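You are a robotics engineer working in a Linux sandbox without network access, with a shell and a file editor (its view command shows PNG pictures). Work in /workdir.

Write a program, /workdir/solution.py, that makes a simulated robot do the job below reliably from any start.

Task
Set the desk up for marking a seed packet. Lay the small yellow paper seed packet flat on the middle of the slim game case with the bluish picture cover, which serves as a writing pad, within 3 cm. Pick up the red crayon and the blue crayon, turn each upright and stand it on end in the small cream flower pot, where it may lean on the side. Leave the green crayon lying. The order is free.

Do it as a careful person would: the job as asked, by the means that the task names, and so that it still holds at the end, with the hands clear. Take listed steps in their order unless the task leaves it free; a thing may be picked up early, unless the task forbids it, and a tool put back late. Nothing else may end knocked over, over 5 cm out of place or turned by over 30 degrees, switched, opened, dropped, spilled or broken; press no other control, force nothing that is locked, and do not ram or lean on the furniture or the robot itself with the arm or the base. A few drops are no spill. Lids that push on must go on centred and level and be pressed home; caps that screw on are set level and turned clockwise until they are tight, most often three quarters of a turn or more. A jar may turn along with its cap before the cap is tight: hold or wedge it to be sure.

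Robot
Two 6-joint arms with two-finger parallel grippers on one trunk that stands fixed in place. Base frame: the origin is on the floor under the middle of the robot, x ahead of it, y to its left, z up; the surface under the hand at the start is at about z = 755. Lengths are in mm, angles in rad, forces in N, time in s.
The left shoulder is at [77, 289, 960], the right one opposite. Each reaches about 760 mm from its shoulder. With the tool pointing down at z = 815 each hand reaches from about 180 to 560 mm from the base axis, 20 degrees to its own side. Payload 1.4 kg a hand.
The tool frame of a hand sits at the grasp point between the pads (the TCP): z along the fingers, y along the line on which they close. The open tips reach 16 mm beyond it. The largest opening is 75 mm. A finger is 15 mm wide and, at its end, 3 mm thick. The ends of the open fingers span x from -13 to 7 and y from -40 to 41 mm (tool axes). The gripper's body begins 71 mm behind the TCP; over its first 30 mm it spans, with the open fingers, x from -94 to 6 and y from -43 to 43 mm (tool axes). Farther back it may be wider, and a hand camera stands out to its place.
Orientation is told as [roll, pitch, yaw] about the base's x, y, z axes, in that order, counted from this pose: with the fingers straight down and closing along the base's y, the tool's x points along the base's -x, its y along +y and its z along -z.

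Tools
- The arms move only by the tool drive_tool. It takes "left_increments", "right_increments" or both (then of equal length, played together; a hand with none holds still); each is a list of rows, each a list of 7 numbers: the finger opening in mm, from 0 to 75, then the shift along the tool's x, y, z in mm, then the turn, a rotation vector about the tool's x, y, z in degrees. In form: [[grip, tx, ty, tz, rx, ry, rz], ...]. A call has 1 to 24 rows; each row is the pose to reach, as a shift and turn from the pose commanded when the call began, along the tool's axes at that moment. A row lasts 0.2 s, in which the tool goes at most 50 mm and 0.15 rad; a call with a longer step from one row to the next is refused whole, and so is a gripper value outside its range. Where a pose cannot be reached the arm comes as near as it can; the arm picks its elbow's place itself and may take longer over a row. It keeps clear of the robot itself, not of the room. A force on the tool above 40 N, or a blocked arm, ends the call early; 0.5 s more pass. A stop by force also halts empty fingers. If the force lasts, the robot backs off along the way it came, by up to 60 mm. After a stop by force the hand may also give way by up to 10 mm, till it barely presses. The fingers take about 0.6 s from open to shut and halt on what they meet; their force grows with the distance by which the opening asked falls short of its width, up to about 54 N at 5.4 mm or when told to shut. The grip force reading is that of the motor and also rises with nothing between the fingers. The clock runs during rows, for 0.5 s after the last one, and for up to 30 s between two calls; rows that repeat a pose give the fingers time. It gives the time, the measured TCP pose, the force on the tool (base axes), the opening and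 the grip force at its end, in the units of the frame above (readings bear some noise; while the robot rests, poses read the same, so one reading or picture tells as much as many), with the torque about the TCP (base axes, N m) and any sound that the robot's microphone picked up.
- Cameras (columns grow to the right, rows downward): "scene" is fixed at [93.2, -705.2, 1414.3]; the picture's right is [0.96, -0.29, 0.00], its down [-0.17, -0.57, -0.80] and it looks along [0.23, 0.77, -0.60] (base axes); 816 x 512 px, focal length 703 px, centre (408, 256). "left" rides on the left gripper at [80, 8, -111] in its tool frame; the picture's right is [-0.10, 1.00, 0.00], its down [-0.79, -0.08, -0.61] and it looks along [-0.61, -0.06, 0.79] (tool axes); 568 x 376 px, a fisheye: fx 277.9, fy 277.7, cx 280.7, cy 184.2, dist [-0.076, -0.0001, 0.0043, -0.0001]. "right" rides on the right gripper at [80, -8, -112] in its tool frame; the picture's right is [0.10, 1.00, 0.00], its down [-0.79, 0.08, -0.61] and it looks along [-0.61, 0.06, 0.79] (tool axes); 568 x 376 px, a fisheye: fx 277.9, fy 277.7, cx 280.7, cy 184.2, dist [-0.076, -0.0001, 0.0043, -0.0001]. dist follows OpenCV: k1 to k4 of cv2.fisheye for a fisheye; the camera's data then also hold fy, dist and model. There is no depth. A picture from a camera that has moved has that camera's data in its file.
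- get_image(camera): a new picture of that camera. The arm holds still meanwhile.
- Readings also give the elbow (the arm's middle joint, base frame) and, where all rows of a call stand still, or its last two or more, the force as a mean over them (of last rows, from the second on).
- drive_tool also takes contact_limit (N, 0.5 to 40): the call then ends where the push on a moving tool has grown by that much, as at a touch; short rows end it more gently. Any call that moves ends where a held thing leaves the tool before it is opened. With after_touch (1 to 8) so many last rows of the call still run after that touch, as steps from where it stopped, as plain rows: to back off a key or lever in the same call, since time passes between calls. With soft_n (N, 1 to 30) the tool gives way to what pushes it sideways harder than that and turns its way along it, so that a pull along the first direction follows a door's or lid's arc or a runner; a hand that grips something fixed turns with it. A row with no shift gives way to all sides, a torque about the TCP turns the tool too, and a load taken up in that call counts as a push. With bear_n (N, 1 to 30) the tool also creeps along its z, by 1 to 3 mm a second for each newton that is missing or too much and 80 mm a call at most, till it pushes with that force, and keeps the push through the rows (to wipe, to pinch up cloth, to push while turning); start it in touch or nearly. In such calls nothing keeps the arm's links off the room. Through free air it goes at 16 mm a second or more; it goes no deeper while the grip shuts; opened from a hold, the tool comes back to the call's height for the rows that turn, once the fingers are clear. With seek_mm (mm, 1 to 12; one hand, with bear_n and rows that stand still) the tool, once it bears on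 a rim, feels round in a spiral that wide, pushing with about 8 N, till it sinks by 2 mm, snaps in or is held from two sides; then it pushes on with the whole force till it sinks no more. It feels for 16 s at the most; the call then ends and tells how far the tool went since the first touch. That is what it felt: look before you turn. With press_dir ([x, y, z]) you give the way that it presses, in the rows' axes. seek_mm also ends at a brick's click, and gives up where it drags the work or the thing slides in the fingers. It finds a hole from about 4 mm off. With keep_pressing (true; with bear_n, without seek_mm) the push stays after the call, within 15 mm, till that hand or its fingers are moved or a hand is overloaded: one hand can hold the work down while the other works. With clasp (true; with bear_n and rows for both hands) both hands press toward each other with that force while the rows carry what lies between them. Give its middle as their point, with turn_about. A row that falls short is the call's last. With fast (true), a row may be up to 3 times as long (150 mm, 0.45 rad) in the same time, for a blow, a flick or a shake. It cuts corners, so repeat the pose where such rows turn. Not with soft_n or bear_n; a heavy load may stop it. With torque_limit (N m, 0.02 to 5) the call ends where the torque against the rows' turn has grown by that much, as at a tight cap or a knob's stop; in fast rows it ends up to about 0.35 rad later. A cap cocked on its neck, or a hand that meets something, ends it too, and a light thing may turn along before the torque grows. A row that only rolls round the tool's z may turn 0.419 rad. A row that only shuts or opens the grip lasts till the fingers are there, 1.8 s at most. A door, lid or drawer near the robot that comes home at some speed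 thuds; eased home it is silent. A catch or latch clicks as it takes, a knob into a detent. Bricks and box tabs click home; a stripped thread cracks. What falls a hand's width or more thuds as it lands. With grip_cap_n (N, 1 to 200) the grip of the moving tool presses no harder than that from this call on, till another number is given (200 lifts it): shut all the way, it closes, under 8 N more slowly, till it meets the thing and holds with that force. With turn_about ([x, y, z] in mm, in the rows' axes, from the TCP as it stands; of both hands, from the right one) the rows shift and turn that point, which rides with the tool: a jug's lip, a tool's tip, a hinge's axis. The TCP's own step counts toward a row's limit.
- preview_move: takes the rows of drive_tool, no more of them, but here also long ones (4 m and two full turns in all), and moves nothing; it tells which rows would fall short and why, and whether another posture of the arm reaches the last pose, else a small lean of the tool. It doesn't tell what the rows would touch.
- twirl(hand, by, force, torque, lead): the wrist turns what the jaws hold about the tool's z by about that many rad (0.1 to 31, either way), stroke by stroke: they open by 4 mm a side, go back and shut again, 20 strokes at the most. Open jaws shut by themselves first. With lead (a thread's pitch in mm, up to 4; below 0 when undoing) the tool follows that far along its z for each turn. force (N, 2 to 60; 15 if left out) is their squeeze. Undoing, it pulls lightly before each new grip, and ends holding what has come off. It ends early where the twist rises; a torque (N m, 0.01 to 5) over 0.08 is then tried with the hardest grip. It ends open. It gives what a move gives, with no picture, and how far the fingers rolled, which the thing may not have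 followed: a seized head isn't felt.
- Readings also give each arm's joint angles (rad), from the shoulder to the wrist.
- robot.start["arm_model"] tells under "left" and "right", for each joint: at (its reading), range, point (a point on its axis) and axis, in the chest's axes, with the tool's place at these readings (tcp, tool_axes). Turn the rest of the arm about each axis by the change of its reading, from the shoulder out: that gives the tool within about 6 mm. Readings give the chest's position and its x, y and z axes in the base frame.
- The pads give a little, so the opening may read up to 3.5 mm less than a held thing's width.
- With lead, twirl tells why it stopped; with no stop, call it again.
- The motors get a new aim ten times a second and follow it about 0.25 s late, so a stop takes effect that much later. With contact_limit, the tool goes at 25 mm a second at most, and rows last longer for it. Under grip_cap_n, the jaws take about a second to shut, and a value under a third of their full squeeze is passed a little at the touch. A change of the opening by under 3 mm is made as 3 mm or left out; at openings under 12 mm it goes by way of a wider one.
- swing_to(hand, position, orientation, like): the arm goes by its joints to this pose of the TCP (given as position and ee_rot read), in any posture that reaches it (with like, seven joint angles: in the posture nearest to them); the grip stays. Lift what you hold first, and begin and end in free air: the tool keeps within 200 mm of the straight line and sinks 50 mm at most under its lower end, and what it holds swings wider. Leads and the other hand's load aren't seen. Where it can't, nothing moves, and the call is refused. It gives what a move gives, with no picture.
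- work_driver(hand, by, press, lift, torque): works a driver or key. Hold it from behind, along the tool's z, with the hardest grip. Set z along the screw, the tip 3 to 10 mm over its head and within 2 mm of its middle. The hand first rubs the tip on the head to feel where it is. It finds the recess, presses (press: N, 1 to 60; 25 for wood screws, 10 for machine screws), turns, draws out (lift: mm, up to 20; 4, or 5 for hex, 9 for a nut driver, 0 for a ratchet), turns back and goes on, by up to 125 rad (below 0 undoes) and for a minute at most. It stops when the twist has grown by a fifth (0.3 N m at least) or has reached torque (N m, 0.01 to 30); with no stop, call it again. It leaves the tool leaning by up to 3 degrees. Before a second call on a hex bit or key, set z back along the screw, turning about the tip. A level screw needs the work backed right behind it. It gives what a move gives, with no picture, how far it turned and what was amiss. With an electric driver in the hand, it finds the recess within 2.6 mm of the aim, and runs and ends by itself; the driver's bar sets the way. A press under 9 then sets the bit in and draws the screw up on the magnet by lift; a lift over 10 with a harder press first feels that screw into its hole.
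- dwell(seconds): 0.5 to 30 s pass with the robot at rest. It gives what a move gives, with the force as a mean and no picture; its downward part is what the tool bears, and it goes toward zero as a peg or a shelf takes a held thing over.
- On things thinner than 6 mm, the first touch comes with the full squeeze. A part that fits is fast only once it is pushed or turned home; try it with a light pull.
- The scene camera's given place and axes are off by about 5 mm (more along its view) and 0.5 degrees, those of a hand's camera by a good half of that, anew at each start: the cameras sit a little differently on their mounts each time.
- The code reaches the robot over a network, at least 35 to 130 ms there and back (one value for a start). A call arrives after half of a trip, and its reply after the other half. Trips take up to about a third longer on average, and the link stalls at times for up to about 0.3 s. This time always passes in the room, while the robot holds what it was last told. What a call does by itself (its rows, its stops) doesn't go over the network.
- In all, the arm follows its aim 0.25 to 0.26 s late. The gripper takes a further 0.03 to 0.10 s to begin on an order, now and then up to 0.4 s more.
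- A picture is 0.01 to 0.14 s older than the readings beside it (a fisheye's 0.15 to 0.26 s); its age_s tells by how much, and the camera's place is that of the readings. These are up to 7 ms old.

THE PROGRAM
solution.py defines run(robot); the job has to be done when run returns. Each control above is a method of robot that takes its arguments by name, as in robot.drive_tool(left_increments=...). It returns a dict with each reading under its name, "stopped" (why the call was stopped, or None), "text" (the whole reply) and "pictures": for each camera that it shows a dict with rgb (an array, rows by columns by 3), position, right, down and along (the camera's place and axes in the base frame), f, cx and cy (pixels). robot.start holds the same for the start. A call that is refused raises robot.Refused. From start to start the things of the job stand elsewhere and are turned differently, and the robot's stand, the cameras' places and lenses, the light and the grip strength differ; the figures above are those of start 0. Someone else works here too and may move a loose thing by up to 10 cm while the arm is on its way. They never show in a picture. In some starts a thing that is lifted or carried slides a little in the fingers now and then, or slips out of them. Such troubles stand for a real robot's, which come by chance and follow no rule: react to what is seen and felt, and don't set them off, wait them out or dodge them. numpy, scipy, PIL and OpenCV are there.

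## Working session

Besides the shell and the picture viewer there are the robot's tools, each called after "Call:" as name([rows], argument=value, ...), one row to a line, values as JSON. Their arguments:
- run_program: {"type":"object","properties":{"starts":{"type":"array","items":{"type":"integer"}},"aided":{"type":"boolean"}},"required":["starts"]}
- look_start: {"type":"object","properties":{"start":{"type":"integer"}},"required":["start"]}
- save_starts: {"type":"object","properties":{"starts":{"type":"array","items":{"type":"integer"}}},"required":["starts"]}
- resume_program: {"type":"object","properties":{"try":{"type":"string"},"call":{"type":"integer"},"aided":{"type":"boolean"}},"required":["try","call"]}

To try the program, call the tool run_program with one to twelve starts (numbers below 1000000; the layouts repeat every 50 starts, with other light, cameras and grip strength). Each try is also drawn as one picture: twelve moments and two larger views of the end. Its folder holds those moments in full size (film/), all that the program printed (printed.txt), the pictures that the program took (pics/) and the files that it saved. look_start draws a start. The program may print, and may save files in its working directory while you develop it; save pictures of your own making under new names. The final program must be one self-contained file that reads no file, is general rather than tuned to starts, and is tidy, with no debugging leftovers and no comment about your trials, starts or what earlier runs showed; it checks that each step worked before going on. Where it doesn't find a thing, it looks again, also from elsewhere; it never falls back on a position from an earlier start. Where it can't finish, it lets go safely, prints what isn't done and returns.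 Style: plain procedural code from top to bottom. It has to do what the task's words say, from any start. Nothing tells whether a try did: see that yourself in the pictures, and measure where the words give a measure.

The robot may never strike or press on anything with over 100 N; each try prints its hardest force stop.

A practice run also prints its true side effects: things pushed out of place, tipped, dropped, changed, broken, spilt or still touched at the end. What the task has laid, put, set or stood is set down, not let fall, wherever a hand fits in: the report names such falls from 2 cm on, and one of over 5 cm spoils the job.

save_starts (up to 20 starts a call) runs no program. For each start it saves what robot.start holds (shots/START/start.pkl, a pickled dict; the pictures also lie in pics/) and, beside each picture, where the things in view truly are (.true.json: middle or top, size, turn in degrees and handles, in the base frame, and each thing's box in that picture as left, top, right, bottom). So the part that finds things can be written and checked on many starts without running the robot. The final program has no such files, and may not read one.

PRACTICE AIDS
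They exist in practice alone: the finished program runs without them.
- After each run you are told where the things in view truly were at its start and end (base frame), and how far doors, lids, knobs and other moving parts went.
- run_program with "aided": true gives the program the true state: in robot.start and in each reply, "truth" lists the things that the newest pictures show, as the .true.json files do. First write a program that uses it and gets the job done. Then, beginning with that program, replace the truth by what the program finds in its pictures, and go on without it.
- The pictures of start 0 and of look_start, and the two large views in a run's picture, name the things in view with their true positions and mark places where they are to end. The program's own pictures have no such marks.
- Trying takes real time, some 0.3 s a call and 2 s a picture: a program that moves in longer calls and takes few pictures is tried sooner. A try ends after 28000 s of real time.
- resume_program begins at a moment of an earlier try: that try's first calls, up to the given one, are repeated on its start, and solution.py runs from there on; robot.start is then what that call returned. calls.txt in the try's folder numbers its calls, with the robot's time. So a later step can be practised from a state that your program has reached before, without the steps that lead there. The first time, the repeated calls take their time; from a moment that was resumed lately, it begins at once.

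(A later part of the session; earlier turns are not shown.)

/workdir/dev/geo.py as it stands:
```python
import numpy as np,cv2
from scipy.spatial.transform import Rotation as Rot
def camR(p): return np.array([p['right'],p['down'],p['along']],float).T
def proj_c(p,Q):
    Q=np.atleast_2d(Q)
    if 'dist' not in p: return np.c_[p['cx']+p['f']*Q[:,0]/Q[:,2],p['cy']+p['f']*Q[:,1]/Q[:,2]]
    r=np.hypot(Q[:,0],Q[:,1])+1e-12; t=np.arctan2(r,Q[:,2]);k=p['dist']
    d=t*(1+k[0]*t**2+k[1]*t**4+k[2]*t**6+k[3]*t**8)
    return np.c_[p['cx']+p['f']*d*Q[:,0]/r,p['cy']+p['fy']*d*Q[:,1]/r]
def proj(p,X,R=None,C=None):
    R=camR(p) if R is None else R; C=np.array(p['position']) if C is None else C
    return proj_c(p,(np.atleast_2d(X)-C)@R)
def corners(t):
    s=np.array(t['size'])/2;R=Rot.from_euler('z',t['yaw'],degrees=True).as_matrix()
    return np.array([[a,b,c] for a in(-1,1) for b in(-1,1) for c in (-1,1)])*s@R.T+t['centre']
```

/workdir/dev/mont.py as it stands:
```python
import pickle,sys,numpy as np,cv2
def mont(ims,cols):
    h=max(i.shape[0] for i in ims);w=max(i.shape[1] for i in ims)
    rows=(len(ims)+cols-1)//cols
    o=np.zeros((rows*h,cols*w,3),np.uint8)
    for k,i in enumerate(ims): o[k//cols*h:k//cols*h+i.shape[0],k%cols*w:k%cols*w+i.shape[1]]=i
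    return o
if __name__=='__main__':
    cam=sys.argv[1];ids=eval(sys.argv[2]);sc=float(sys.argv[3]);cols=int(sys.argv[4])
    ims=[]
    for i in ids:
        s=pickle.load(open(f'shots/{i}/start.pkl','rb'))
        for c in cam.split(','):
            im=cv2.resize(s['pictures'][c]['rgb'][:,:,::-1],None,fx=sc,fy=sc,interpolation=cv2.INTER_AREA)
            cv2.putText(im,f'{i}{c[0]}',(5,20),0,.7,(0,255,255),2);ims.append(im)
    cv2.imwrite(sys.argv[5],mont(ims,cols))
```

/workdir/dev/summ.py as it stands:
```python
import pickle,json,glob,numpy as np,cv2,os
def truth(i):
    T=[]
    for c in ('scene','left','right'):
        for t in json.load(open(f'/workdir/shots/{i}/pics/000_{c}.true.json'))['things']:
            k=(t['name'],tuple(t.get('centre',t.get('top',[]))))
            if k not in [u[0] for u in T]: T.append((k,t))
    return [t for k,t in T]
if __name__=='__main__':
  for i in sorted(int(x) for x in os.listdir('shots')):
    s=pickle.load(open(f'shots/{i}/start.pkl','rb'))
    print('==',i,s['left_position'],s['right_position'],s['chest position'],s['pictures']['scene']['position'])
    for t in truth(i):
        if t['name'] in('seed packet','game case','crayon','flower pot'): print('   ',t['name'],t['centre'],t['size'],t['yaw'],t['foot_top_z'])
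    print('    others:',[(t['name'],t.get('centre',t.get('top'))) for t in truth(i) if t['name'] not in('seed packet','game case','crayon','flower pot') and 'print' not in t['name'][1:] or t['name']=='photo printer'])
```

View /tmp/a.png

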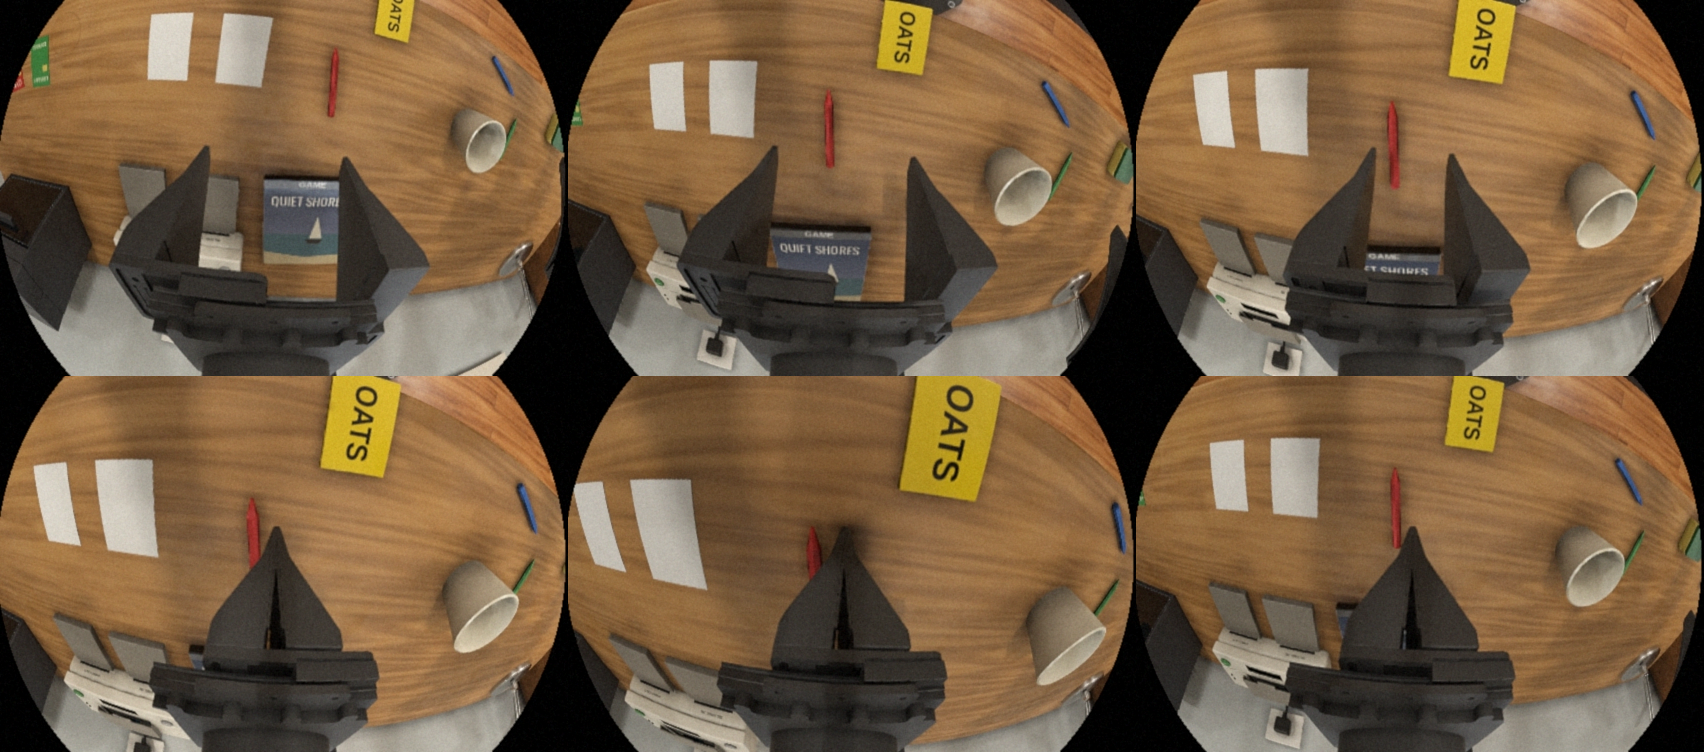

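```bash
cd /workdir; cat > dev/kin.py <<'E'
import numpy as np
from scipy.spatial.transform import Rotation as Rot
DOWN=np.diag([-1.,1,-1])
def rot(v): return Rot.from_rotvec(v).as_matrix()
def from_rpy(r): return Rot.from_euler('xyz',r).as_matrix()@DOWN
def to_rpy(R): return Rot.from_matrix(R@DOWN).as_euler('xyz')
def tool_axes(yaw,tilt):
    """yaw: heading of the side away from the camera; tilt>0: fingers point along the heading, camera lowered"""
    return rot([0,0,yaw])@rot([0,-tilt,0])@DOWN
J=[0,1,3,4,5,6]
def make_arm(start,side):
    m=start['arm_model'][side];c=np.array(start['chest position']);A=np.array(start['chest axes']).T
    return dict(at=np.array(m['at'])[J],lim=np.array(m['range'])[J],pt=np.array(m['point'])[J]@A.T+c,ax=np.array(m['axis'])[J]@A.T,
      tcp=A@np.array(m['tcp'])+c,R=A@np.array(m['tool_axes']).T)
def fk(a,q):
    R=np.eye(3);t=np.zeros(3);P=[];X=[]
    for p,x,d in zip(a['pt'],a['ax'],q-a['at']):
        P.append(R@p+t);X.append(R@x);Q=rot(x/np.linalg.norm(x)*d)
        t=R@(p-Q@p)+t;R=R@Q
    return R@a['tcp']+t,R@a['R'],np.array(P),np.array(X)
def ik(a,p,R,q=None):
    q=a['at'].copy() if q is None else q.copy()
    for i in range(60):
        p0,R0,P,X=fk(a,q);e=np.r_[p-p0,200*Rot.from_matrix(R@R0.T).as_rotvec()]
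        if np.abs(e).max()<.05: return q,True
        Jm=np.r_[np.cross(X,p0-P).T,200*X.T]
        d=np.linalg.solve(Jm.T@Jm+4*np.eye(6),Jm.T@e);d*=min(1,.3/np.abs(d).max())
        q=np.clip(q+d,a['lim'][:,0],a['lim'][:,1])
    return q,False
E
cat > dev/t1.py <<'E'
import sys;sys.path.insert(0,'dev')
from kin import *
import pickle
np.set_printoptions(precision=3,suppress=True)
L=pickle.load(open('runs/003_start0/log.pkl','rb'));s=L[0][2]
a=make_arm(s,'right')
for n,k,r in L:
    if 'right_position' in r:
        p,R,P,X=fk(a,np.array(r['right_joint angles'])[J]);print(n,p-r['right_position'],to_rpy(R)-r['right_ee_rot'])
    if r.get('pictures',{}).get('right') and n!='start':
        c=r['pictures']['right'];R=from_rpy(last['right_ee_rot']);print('   cam',R.T@(c['position']-last['right_position']),(R.T@np.array([c['right'],c['down'],c['along']]).T).T.ravel(),c['age_s'],r['taken'])
    if 'right_position' in r:last=r
for i in range(6):
  s=pickle.load(open(f'shots/{i}/start.pkl','rb'))
  for h in('left','right'):
    c=s['pictures'][h];R=from_rpy(s[h+'_ee_rot']);print(h,R.T@(c['position']-s[h+'_position']),(R.T@np.array([c['right'],c['down'],c['along']]).T).T.ravel(),c['f'],c['cx'],c['cy'])
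    a=make_arm(s,h);p,R,P,X=fk(a,np.array([0,0,np.pi/2,np.pi/2,np.pi/2,0]));print('    ',P.ravel().round(1),p.round(1),to_rpy(R))
E
python3 dev/t1.py
```

```text
start [-0.186 -0.268 -0.048] [-0.     0.002 -0.002]
   cam [  80.877   -8.42  -111.424] [ 0.095  0.995 -0.002 -0.788  0.074 -0.611 -0.608  0.059  0.792] 0.223 
swing_to [0.18  0.187 0.076] [ 0. -0.  0.]
   cam [  80.983   -7.854 -111.568] [ 0.099  0.995 -0.    -0.789  0.078 -0.61  -0.607  0.06   0.793] 0.243 
drive_tool [ 0.407 -0.262  0.24 ] [-0.    -0.002 -0.001]
dwell [ 0.507 -0.262  0.14 ] [-0.    -0.002 -0.001]
   cam [  80.784   -8.153 -111.102] [ 0.095  0.995 -0.    -0.788  0.075 -0.611 -0.609  0.058  0.791] 0.242 
drive_tool [-0.013 -0.316 -0.17 ] [-0.001  0.001  0.   ]
   cam [  80.74    -8.136 -111.437] [ 0.096  0.995 -0.001 -0.788  0.076 -0.611 -0.608  0.059  0.792] 0.214 
drive_tool [ 0.017 -0.186 -0.026] [-0.001  0.001  0.001]
drive_tool [ 0.158 -0.119 -0.251] [-0.     0.001  0.   ]
drive_tool [0.514 0.544 0.407] [ 0.001 -0.002  0.001]
   cam [  81.029   -8.292 -111.661] [ 0.097  0.995 -0.    -0.787  0.077 -0.612 -0.609  0.06   0.791] 0.212 
drive_tool [0.767 0.65  0.414] [ 0.001 -0.002  0.003]
drive_tool [-0.115  0.137  0.218] [-0.     0.001  0.001]
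drive_tool [0.099 0.366 0.213] [-0.    -0.001  0.   ]
   cam [  80.582   -7.992 -111.935] [ 0.096  0.995 -0.    -0.787  0.076 -0.612 -0.609  0.059  0.791] 0.239 
left [  79.937    6.193 -111.96 ] [-0.098  0.995  0.001 -0.788 -0.077 -0.611 -0.608 -0.06   0.791] 277.9 280.7 184.2
     [  60.2  300.   919.1   80.2  300.   960.    80.2  300.  1224.   325.2
  299.9 1284.   364.7  300.  1210.   325.2  300.  1174.8] [ 281.2  300.  1043.8] [-0.  0.  0.]
right [  80.977   -8.32  -111.423] [ 0.095  0.995 -0.001 -0.788  0.075 -0.611 -0.608  0.059  0.792] 277.9 280.7 184.2
     [  60.2 -300.   919.1   80.2 -300.   960.    80.2 -300.  1224.   325.2
 -300.  1284.   364.7 -300.  1210.1  325.2 -300.  1174.7] [ 281.2 -300.  1043.7] [0. 0. 0.]
left [  79.804    6.338 -112.423] [-0.099  0.995 -0.001 -0.787 -0.078 -0.611 -0.609 -0.06   0.791] 277.9 280.7 184.2
     [  59.9  300.   919.    79.9  300.   959.9   79.9  300.  1223.9  324.9
  300.  1283.9  364.4  300.  1209.9  324.9  300.  1174.6] [ 280.9  300.  1043.6] [0. 0. 0.]
right [  80.842   -8.361 -111.597] [ 0.098  0.995 -0.001 -0.787  0.077 -0.613 -0.61   0.061  0.79 ] 277.9 280.7 184.2
     [  59.9 -300.   919.    79.9 -300.   959.9   79.9 -300.  1223.8  324.9
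 -300.  1283.8  364.4 -300.  1209.8  324.9 -300.  1174.5] [ 280.9 -300.1 1043.5] [-0.  0.  0.]
left [  80.049    6.313 -112.149] [-0.096  0.995  0.002 -0.786 -0.075 -0.613 -0.61  -0.061  0.79 ] 277.9 280.7 184.2
     [  60.   300.2  919.    80.   300.2  959.9   80.   300.1 1223.9  325.
  300.2 1283.9  364.5  300.2 1209.9  325.   300.2 1174.6] [ 281.1  300.1 1043.5] [-0. -0. -0.]
right [  80.629   -8.443 -111.59 ] [ 0.1    0.995  0.002 -0.787  0.08  -0.612 -0.609  0.059  0.791] 277.9 280.7 184.2
     [  60.  -299.8  919.    80.  -299.8  959.9   80.  -299.8 1223.9  325.
 -299.8 1283.9  364.6 -299.8 1209.9  325.  -299.8 1174.6] [ 281.  -299.8 1043.6] [-0.  0. -0.]
left [  80.041    6.06  -111.973] [-0.098  0.995 -0.001 -0.787 -0.078 -0.611 -0.609 -0.059  0.791] 277.9 280.7 184.2
     [  59.9  299.9  919.2   79.9  299.9  960.1   79.9  299.9 1224.1  324.8
  299.9 1284.1  364.4  299.9 1210.1  324.8  299.9 1174.8] [ 280.9  299.8 1043.8] [-0.  0. -0.]
right [  80.994   -7.955 -111.32 ] [ 0.098  0.995 -0.002 -0.788  0.077 -0.611 -0.608  0.062  0.791] 277.9 280.7 184.2
     [  59.9 -300.1  919.2   79.9 -300.   960.1   79.9 -300.1 1224.1  325.
 -300.1 1284.1  364.4 -300.2 1210.1  324.9 -300.1 1174.9] [ 280.9 -300.2 1043.8] [-0.  0. -0.]
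left [  79.939    6.268 -112.076] [-0.097  0.995 -0.    -0.787 -0.077 -0.613 -0.61  -0.059  0.791] 277.9 280.7 184.2
     [  59.8  300.   919.1   79.8  299.9  960.    79.8  299.9 1224.   324.9
  300.  1284.   364.3  300.1 1210.   324.8  300.  1174.7] [ 280.8  300.  1043.7] [0. 0. 0.]
right [  80.652   -8.082 -111.5  ] [ 0.097  0.995  0.    -0.787  0.077 -0.612 -0.609  0.059  0.791] 277.9 280.7 184.2
     [  59.8 -300.   919.1   79.8 -299.9  960.    79.8 -300.  1224.   324.8
 -300.  1284.   364.3 -300.  1210.   324.8 -300.  1174.7] [ 280.8 -300.  1043.7] [ 0.  0. -0.]
left [  79.477    6.412 -112.142] [-0.097  0.995  0.001 -0.787 -0.076 -0.612 -0.609 -0.06   0.791] 277.9 280.7 184.2
     [  59.9  300.2  919.1   79.9  300.3  960.    79.8  300.2 1223.9  324.9
  300.3 1284.   364.3  300.3 1210.   324.9  300.4 1174.7] [ 280.9  300.3 1043.7] [ 0. -0.  0.]
right [  80.723   -8.261 -111.434] [ 0.098  0.995  0.002 -0.787  0.078 -0.612 -0.61   0.058  0.791] 277.9 280.7 184.2
     [  60.1 -299.8  919.1   80.1 -299.7  960.    80.2 -299.7 1224.   325.2
 -299.6 1284.   364.7 -299.7 1210.   325.1 -299.7 1174.6] [ 281.1 -299.7 1043.7] [-0.  0.  0.]
```

```bash
cd /workdir; cat > dev/collect.py <<'E'
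import pickle
def run(robot):
    log=[('start',{},robot.start)]
    def call(name,**k):
        try: r=getattr(robot,name)(**k)
        except robot.Refused as e:
            print(name,k,'REFUSED',e);return None
        log.append((name,k,r))
        if r.get('stopped'): print(name,k,r['stopped'])
        return r
    rng=np.random.default_rng(int(robot.start['left_position'][0]*10))
    arms={h:make_arm(robot.start,h) for h in('left','right')}
    def park(h):
        sg=1 if h=='left' else -1
        call('swing_to',hand=h,position=[240,sg*420,1020],orientation=[0,0,sg*.6])
    park('left');park('right');call('get_image',camera='scene')
    for h in('right','left'):
        a=arms[h];n=0
        call('swing_to',hand=h,position=[330,100 if h=='left' else -100,950],orientation=[0,0,0])
        while n<16:
            p=np.array([rng.uniform(260,560),rng.uniform(-180,180),rng.uniform(880,950)])
            az=np.arctan2(p[1]-a['pt'][0][1],p[0]-60)
            tilt=np.radians(rng.uniform(-30,35));yaw=az+np.radians(rng.uniform(-100,100))
            R=tool_axes(yaw,tilt);q,ok=ik(a,p,R)
            if not ok or (np.minimum(q-a['lim'][:,0],a['lim'][:,1]-q)<.1).any() or (p+R@[80,0,-111])[0]<230: continue
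            if call('swing_to',hand=h,position=p.tolist(),orientation=to_rpy(R).tolist()) is None: continue
            call('dwell',seconds=.5)
            call('get_image',camera=h);n+=1
            if n%4==0:
                d=R.T@[0,0,-30]
                call('drive_tool',**{h+'_increments':[[75,*(d*k/3),0,0,0] for k in(1,2,3,3)]})
                call('get_image',camera=h);call('get_image',camera='scene')
                call('drive_tool',**{h+'_increments':[[75,*(-d*k/3),0,0,0] for k in(1,2,3,3)]})
                call('get_image',camera=h)
        call('swing_to',hand=h,position=[330,100 if h=='left' else -100,950],orientation=[0,0,0])
        park(h)
    pickle.dump(log,open('log.pkl','wb'))
E
cat dev/kin.py dev/collect.py > solution.py
```

```text
(no output)
```

Call:
run_program(starts=[1,2,16], aided=true)

```text
start 1: the program ran to its end; ended at 113 s after 145 calls; force stops 0; side effects: none; picture: runs/004_start1/film.png
truly, at the start (base frame, mm): seed packet middle [317.0, -80.0, 757.0], turned -102.0 degrees; game case middle [570.0, -130.0, 762.0], turned 180.0 degrees; crayon middle [253.0, -23.0, 759.0], turned 94.0 degrees; old pot top [614.0, -5.0, 759.0], turned 180.0 degrees; crayon middle [406.0, 133.0, 759.0], turned 31.0 degrees; crayon middle [373.0, 180.0, 759.0], turned 180.0 degrees; small sponge middle [290.0, 370.0, 771.0]; blank photo card middle [350.0, -270.0, 755.0], turned -90.0 degrees; flower pot middle [614.0, -5.0, 787.0], turned 180.0 degrees; blank photo card middle [350.0, -360.0, 755.0], turned -90.0 degrees
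truly, at the end (base frame, mm): seed packet middle [317.0, -80.0, 757.0], turned -102.0 degrees; game case middle [570.0, -130.0, 762.0], turned 180.0 degrees; crayon middle [253.0, -23.0, 759.0], turned 94.0 degrees; old pot top [614.0, -5.0, 759.0], turned 180.0 degrees; crayon middle [406.0, 133.0, 759.0], turned 31.0 degrees; small sponge middle [290.0, 370.0, 771.0]; blank photo card middle [350.0, -360.0, 755.0], turned -90.0 degrees; blank photo card middle [350.0, -270.0, 755.0], turned -90.0 degrees; expired card middle [350.0, -610.0, 755.0], turned -90.0 degrees; crayon middle [373.0, 180.0, 759.0], turned 180.0 degrees; expired card middle [350.0, -700.0, 755.0], turned -82.0 degrees
truly, parts that move: photo printer power button slides from 0 (shut) to 2 (open) mm: -0 at the start, -0 to -0 on the way, -0 at the end; printer ribbon lid turns from 0 (shut) to 100 (open) degrees: -0 at the start, -0 to -0 on the way, -0 at the end; photo printer print button slides from 0 (shut) to 2 (open) mm: -0 at the start, -0 to -0 on the way, -0 at the end

start 2: the program ran to its end; ended at 124 s after 145 calls; force stops 0; side effects: none; picture: runs/004_start2/film.png
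truly, at the start (base frame, mm): seed packet middle [290.0, -131.0, 757.0], turned -48.0 degrees; game case middle [466.0, -65.0, 762.0], turned 91.0 degrees; crayon middle [203.0, 56.0, 759.0], turned -77.0 degrees; old pot top [536.0, 156.0, 759.0], turned 146.0 degrees; crayon middle [270.0, 49.0, 759.0], turned -42.0 degrees; blank photo card middle [250.0, -220.0, 755.0], turned -90.0 degrees; crayon middle [273.0, 230.0, 759.0], turned 180.0 degrees; blank photo card middle [250.0, -310.0, 755.0], turned -90.0 degrees; photo printer power button middle [560.0, -215.0, 822.0], slid to -0.0 (shut 0.0, open 2.0); flower pot middle [536.0, 156.0, 787.0], turned 146.0 degrees; photo printer middle [545.0, -300.0, 787.0], turned -90.0 degrees; small sponge middle [190.0, 420.0, 771.0]; printer ribbon lid middle [624.0, -300.0, 831.0], turned to -0.0 degrees (shut 0.0, open 100.0); photo printer print button middle [560.0, -385.0, 822.0], slid to -0.0 (shut 0.0, open 2.0); used ribbon cartridge middle [622.0, -300.0, 810.0], turned -90.0 degrees
truly, at the end (base frame, mm): seed packet middle [290.0, -131.0, 757.0], turned -48.0 degrees; game case middle [466.0, -65.0, 762.0], turned 91.0 degrees; crayon middle [203.0, 56.0, 759.0], turned -77.0 degrees; old pot top [536.0, 156.0, 759.0], turned 146.0 degrees; crayon middle [270.0, 49.0, 759.0], turned -42.0 degrees; small sponge middle [190.0, 420.0, 771.0]; blank photo card middle [250.0, -310.0, 755.0], turned -90.0 degrees; expired card middle [250.0, -560.0, 755.0], turned -90.0 degrees; crayon middle [273.0, 230.0, 759.0], turned 180.0 degrees; blank photo card middle [250.0, -220.0, 755.0], turned -90.0 degrees; expired card middle [250.0, -650.0, 755.0], turned -82.0 degrees; photo printer print button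 middle [560.0, -385.0, 822.0], slid to -0.0 (shut 0.0, open 2.0); expired card middle [250.0, -740.0, 755.0], turned -74.0 degrees; shredder middle [580.0, -660.0, 875.0], turned -90.0 degrees; photo printer power button middle [560.0, -215.0, 822.0], slid to -0.0 (shut 0.0, open 2.0); photo printer middle [545.0, -300.0, 787.0], turned -90.0 degrees
truly, parts that move: photo printer power button slides from 0 (shut) to 2 (open) mm: -0 at the start, -0 to -0 on the way, -0 at the end; printer ribbon lid turns from 0 (shut) to 100 (open) degrees: -0 at the start, -0 to -0 on the way, -0 at the end; photo printer print button slides from 0 (shut) to 2 (open) mm: -0 at the start, -0 to -0 on the way, -0 at the end; shredder switch slides from 0 (shut) to 14 (open) mm: 0 at the start, 0 to 0 on the way, 0 at the end

start 16: the program ran to its end; ended at 125 s after 145 calls; force stops 0; side effects: none; picture: runs/004_start16/film.png
truly, at the start (base frame, mm): seed packet middle [262.0, -44.0, 757.0], turned -116.0 degrees; game case middle [531.0, -90.0, 762.0], turned 171.0 degrees; crayon middle [356.0, -70.0, 759.0], turned -147.0 degrees; old pot top [510.0, 95.0, 759.0], turned -33.0 degrees; crayon middle [258.0, 92.0, 759.0], turned 102.0 degrees; crayon middle [323.0, 230.0, 759.0], turned 180.0 degrees; blank photo card middle [300.0, -220.0, 755.0], turned -90.0 degrees; flower pot middle [510.0, 95.0, 787.0], turned -33.0 degrees; blank photo card middle [300.0, -310.0, 755.0], turned -90.0 degrees; small sponge middle [240.0, 420.0, 771.0]; photo printer power button middle [610.0, -215.0, 822.0], slid to -0.0 (shut 0.0, open 2.0); photo printer middle [595.0, -300.0, 787.0], turned -90.0 degrees; printer ribbon lid middle [674.0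, -300.0, 831.0], turned to -0.0 degrees (shut 0.0, open 100.0); photo printer print button middle [610.0, -385.0, 822.0], slid to -0.0 (shut 0.0, open 2.0); used ribbon cartridge middle [672.0, -300.0, 810.0], turned -90.0 degrees
truly, at the end (base frame, mm): seed packet middle [262.0, -44.0, 757.0], turned -116.0 degrees; game case middle [531.0, -90.0, 762.0], turned 171.0 degrees; crayon middle [356.0, -70.0, 759.0], turned -147.0 degrees; old pot top [510.0, 95.0, 759.0], turned -33.0 degrees; crayon middle [258.0, 92.0, 759.0], turned 102.0 degrees; small sponge middle [240.0, 420.0, 771.0]; blank photo card middle [300.0, -310.0, 755.0], turned -90.0 degrees; expired card middle [300.0, -560.0, 755.0], turned -90.0 degrees; blank photo card middle [300.0, -220.0, 755.0], turned -90.0 degrees; crayon middle [323.0, 230.0, 759.0], turned 180.0 degrees; expired card middle [300.0, -650.0, 755.0], turned -82.0 degrees; expired card middle [300.0, -740.0, 755.0], turned -74.0 degrees; photo printer print button middle [610.0, -385.0, 822.0], slid to -0.0 (shut 0.0, open 2.0)
truly, parts that move: photo printer power button slides from 0 (shut) to 2 (open) mm: -0 at the start, -0 to -0 on the way, -0 at the end; printer ribbon lid turns from 0 (shut) to 100 (open) degrees: -0 at the start, -0 to -0 on the way, -0 at the end; photo printer print button slides from 0 (shut) to 2 (open) mm: -0 at the start, -0 to -0 on the way, -0 at the end
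```

```bash
cd /workdir; cat runs/004_start*/printed.txt; python3 - <<'E'
import sys;sys.path.insert(0,'/workdir/dev')
from mont import mont
import cv2,glob
f=sorted(glob.glob('/workdir/runs/004_start16/pics/*_right.png'))[1:17]
cv2.imwrite('/tmp/a.png',mont([cv2.resize(cv2.imread(x),None,fx=.8,fy=.8,interpolation=cv2.INTER_AREA) for x in f],4))
f=sorted(glob.glob('/workdir/runs/004_start1/pics/*_scene.png'))[1:7]
cv2.imwrite('/tmp/b.png',mont([cv2.imread(x) for x in f],2))
E
```

```text
(no output)
```

View /tmp/a.png

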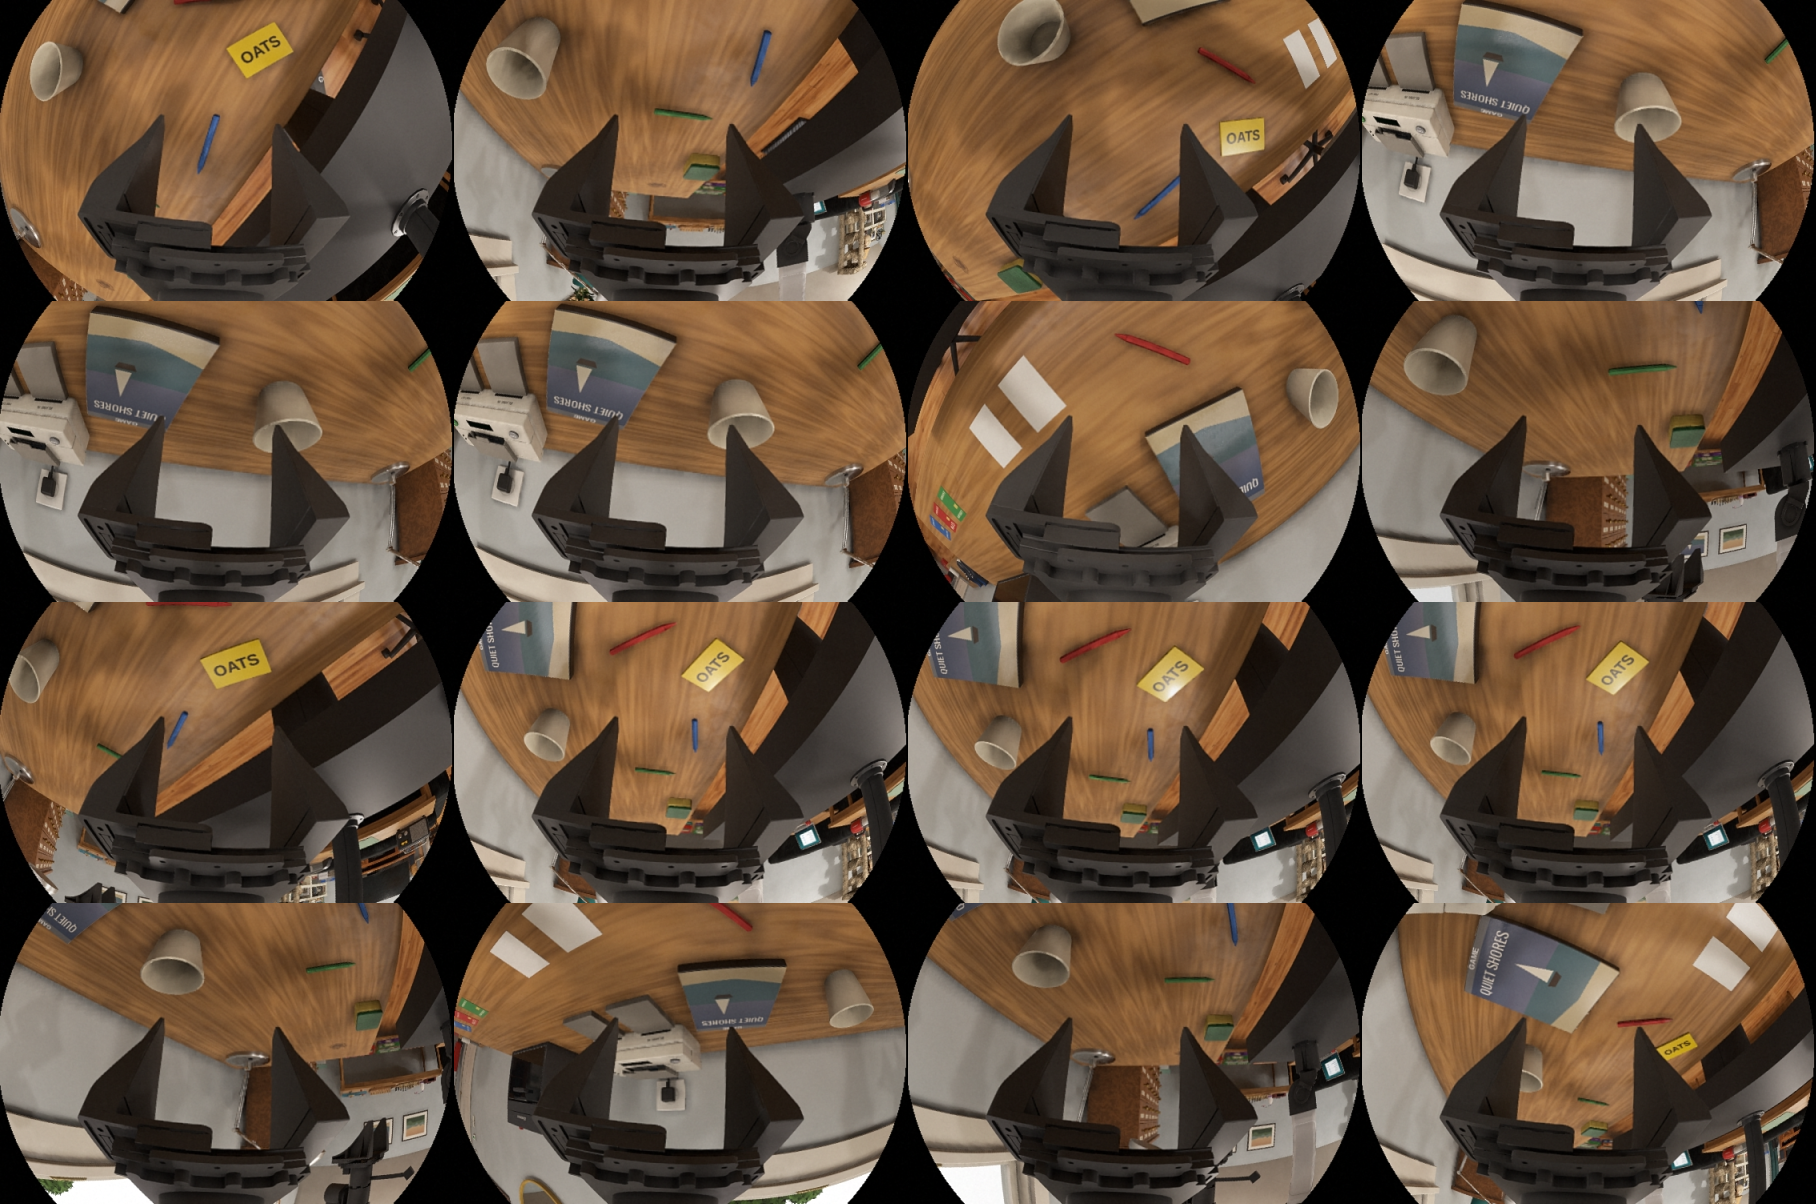

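View /tmp/b.png

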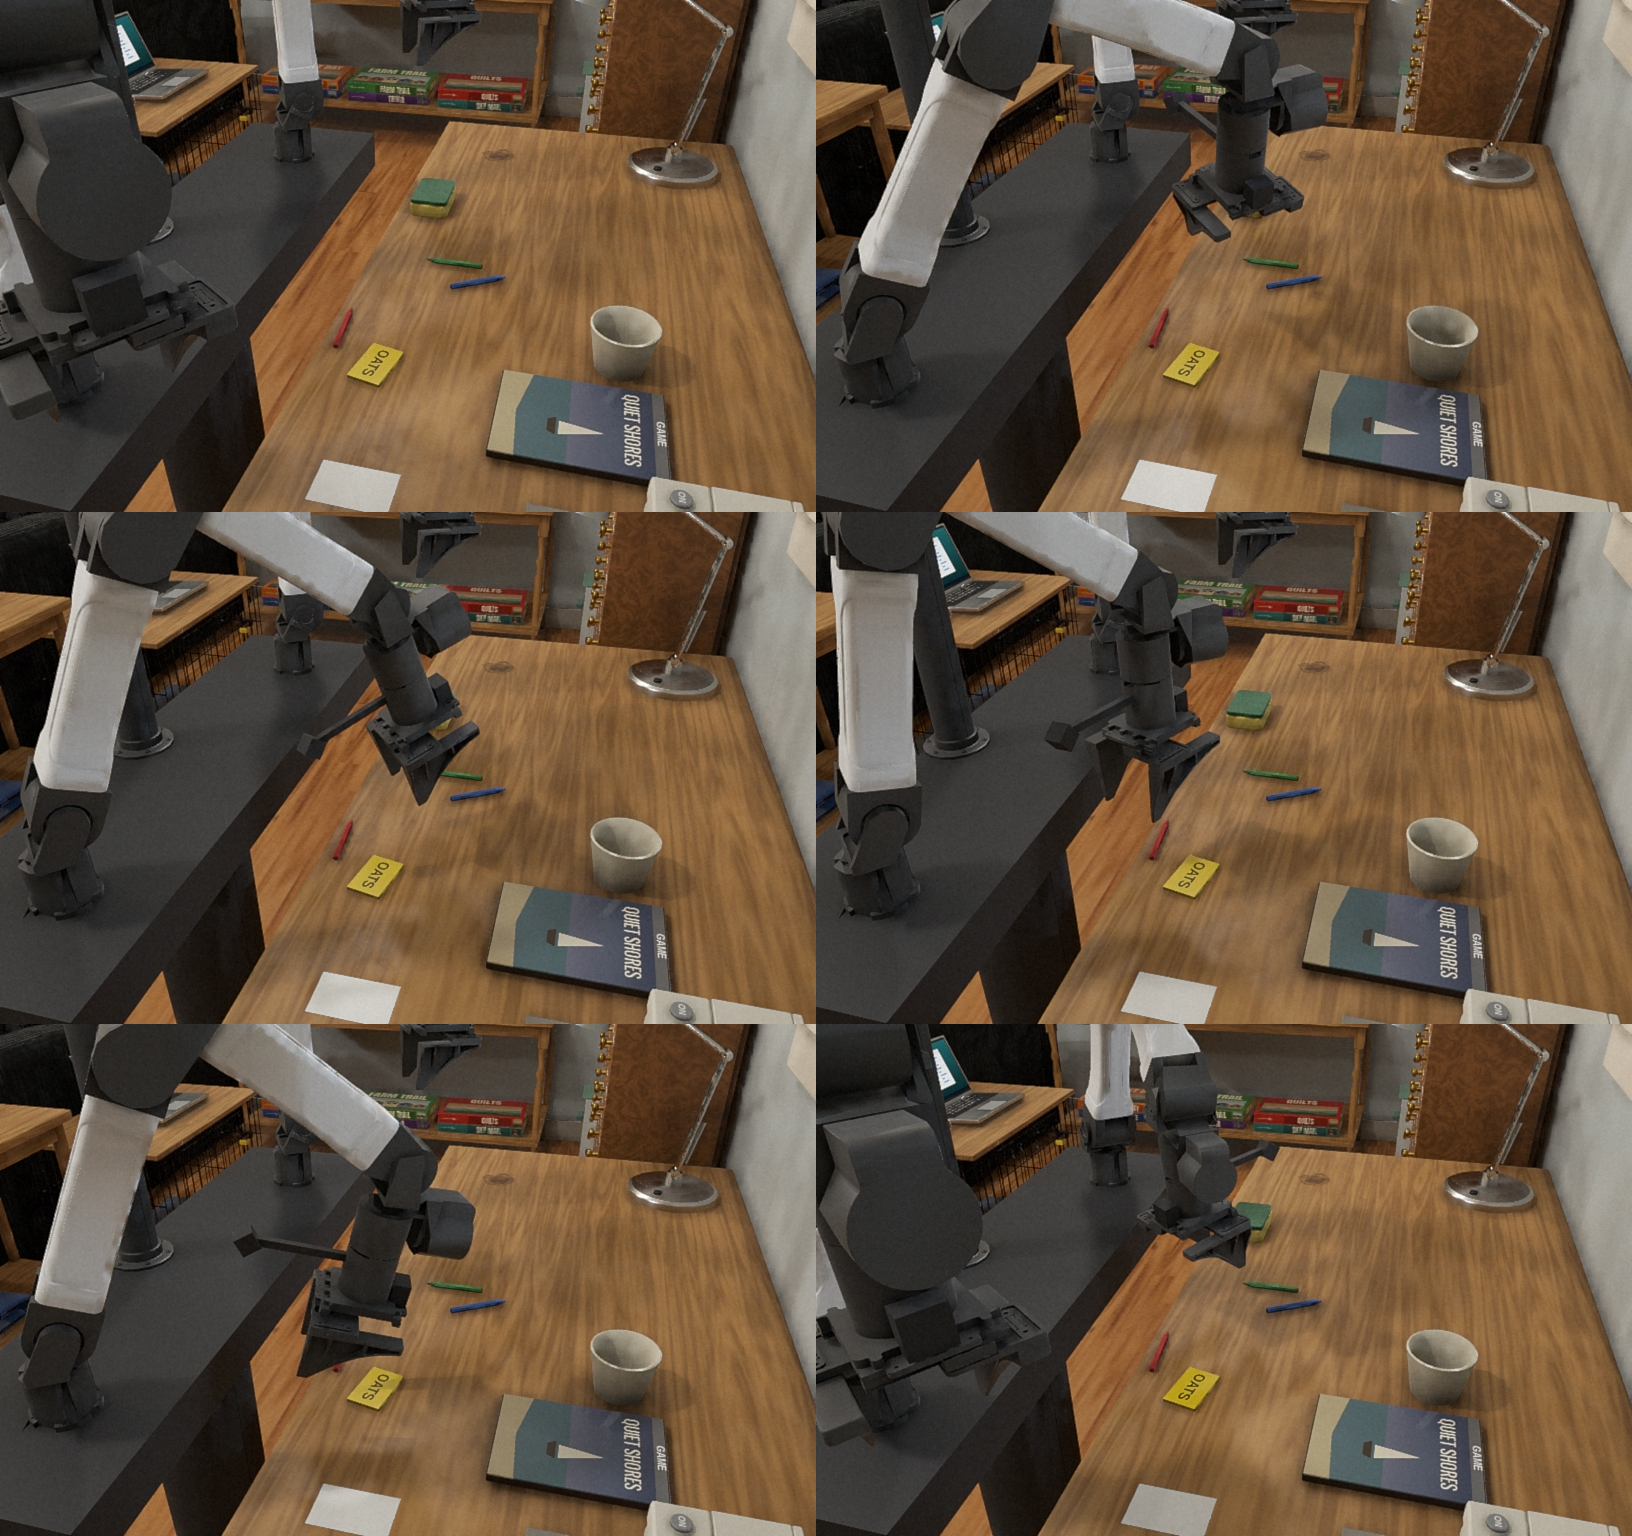

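```bash
cd /workdir; cat > dev/col.py <<'E'
import sys;sys.path.insert(0,'dev')
from geo import *
from summ import truth
import pickle
np.set_printoptions(precision=2,suppress=True)
from mont import mont
ims=[]
for i in range(35):
  s=pickle.load(open(f'shots/{i}/start.pkl','rb'))
  for c in('scene','left','right'):
    p=s['pictures'][c];im=cv2.GaussianBlur(p['rgb'].astype(np.float32),(0,0),.8)
    g=np.mgrid[260:560:6,-150:250:6].reshape(2,-1).T
    u=proj(p,np.c_[g,np.full(len(g),755)]).round().astype(int);H,W=im.shape[:2]
    u=u[(u[:,0]>=0)&(u[:,0]<W)&(u[:,1]>=0)&(u[:,1]<H)]
    v=im[u[:,1],u[:,0]];L=np.log(v+4);a=L[:,0]-L[:,1];b=L[:,1]-L[:,2]
    k=(a>.15)&(a<.7)&(b>.2)&(b<.9)
    dark=np.median(im[325:345,240:320].reshape(-1,3),0) if c!='scene' else ''
    if i<12:print(i,c,np.median(v[k],0),np.median(a[k]).round(2),np.median(b[k]).round(2),a[k].std().round(2),b[k].std().round(2),dark)
    if c=='left' and i<12:
        L=np.log(im+4);A=L[...,0]-L[...,1]-np.median(a[k]);B=L[...,1]-L[...,2]-np.median(b[k])
        o=np.dstack([128-B*160,np.full_like(A,128),128+A*200]).clip(0,255).astype(np.uint8)
        ims.append(o)
cv2.imwrite('/tmp/a.png',mont(ims,3))
E
python3 dev/col.py
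```

```text
0 scene [147.21 102.02  60.16] 0.35 0.51 0.05 0.08 
0 left [165.62 123.75  85.06] 0.28 0.36 0.01 0.04 [67.27 65.35 65.77]
0 right [148.4  107.92  67.52] 0.31 0.45 0.03 0.05 [41.43 38.86 35.96]
1 scene [141.86 105.59  68.44] 0.28 0.41 0.02 0.05 
1 left [153.92 114.98  75.5 ] 0.28 0.4 0.02 0.05 [53.49 51.01 48.21]
1 right [145.48 106.4   68.55] 0.3 0.42 0.02 0.05 [61.38 57.18 53.88]
2 scene [146.37 103.72  61.33] 0.33 0.5 0.03 0.06 
2 left [142.73 103.26  64.44] 0.32 0.45 0.03 0.06 [47.09 43.34 39.28]
2 right [136.91  96.46  58.47] 0.34 0.47 0.03 0.06 [48.17 44.47 41.94]
3 scene [163.16 122.44  75.87] 0.28 0.46 0.03 0.04 
3 left [182.75 134.97  85.71] 0.29 0.43 0.03 0.04 [62.37 59.23 54.95]
3 right [164.82 120.17  74.91] 0.3 0.45 0.03 0.05 [45.87 43.43 40.3 ]
4 scene [138.32 103.78  65.09] 0.28 0.44 0.03 0.04 
4 left [135.91 107.06  73.85] 0.23 0.35 0.01 0.03 [36.17 37.86 39.68]
4 right [122.45  96.02  62.11] 0.23 0.41 0.02 0.04 [38.71 40.79 40.84]
5 scene [128.49  95.56  61.32] 0.28 0.42 0.03 0.04 
5 left [139.63 107.63  72.59] 0.25 0.36 0.03 0.06 [50.53 51.58 53.25]
5 right [131.92  96.09  57.78] 0.3 0.47 0.03 0.05 [46.42 44.35 42.13]
6 scene [140.77 101.32  62.69] 0.31 0.45 0.04 0.05 
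6 left [150.55 107.08  70.69] 0.33 0.41 0.03 0.05 [40.63 37.15 34.87]
6 right [151.07 111.93  76.34] 0.28 0.36 0.03 0.06 [55.65 53.53 52.75]
7 scene [159.29 113.06  73.9 ] 0.33 0.43 0.05 0.08 
7 left [152.49 105.96  62.  ] 0.35 0.5 0.04 0.06 [54.29 49.59 45.69]
7 right [154.47 108.03  64.29] 0.35 0.5 0.05 0.07 [63.65 58.58 53.91]
8 scene [169.53 132.56  89.99] 0.24 0.38 0.03 0.04 
8 left [172.79 136.48  95.38] 0.22 0.36 0.07 0.08 [58.01 60.58 63.59]
8 right [164.54 130.64  90.94] 0.2 0.35 0.07 0.08 [61.22 65.11 68.24]
9 scene [155.39 114.36  72.17] 0.29 0.45 0.03 0.05 
9 left [158.69 115.84  73.23] 0.3 0.45 0.03 0.08 [38.57 36.33 33.91]
9 right [146.53 105.23  67.76] 0.31 0.4 0.04 0.07 [49.33 44.   38.63]
10 scene [162.06 121.74  76.25] 0.27 0.44 0.03 0.04 
10 left [161.29 117.17  75.2 ] 0.31 0.42 0.03 0.05 [51.85 48.86 45.47]
10 right [145.81 111.15  71.37] 0.26 0.42 0.03 0.04 [38.37 38.96 37.26]
11 scene [175.37 128.62  80.31] 0.3 0.45 0.03 0.06 
11 left [153.71 115.39  77.26] 0.27 0.37 0.03 0.07 [52.38 49.43 47.09]
11 right [179.62 132.75  86.86] 0.29 0.41 0.04 0.06 [50.02 47.19 44.95]
```

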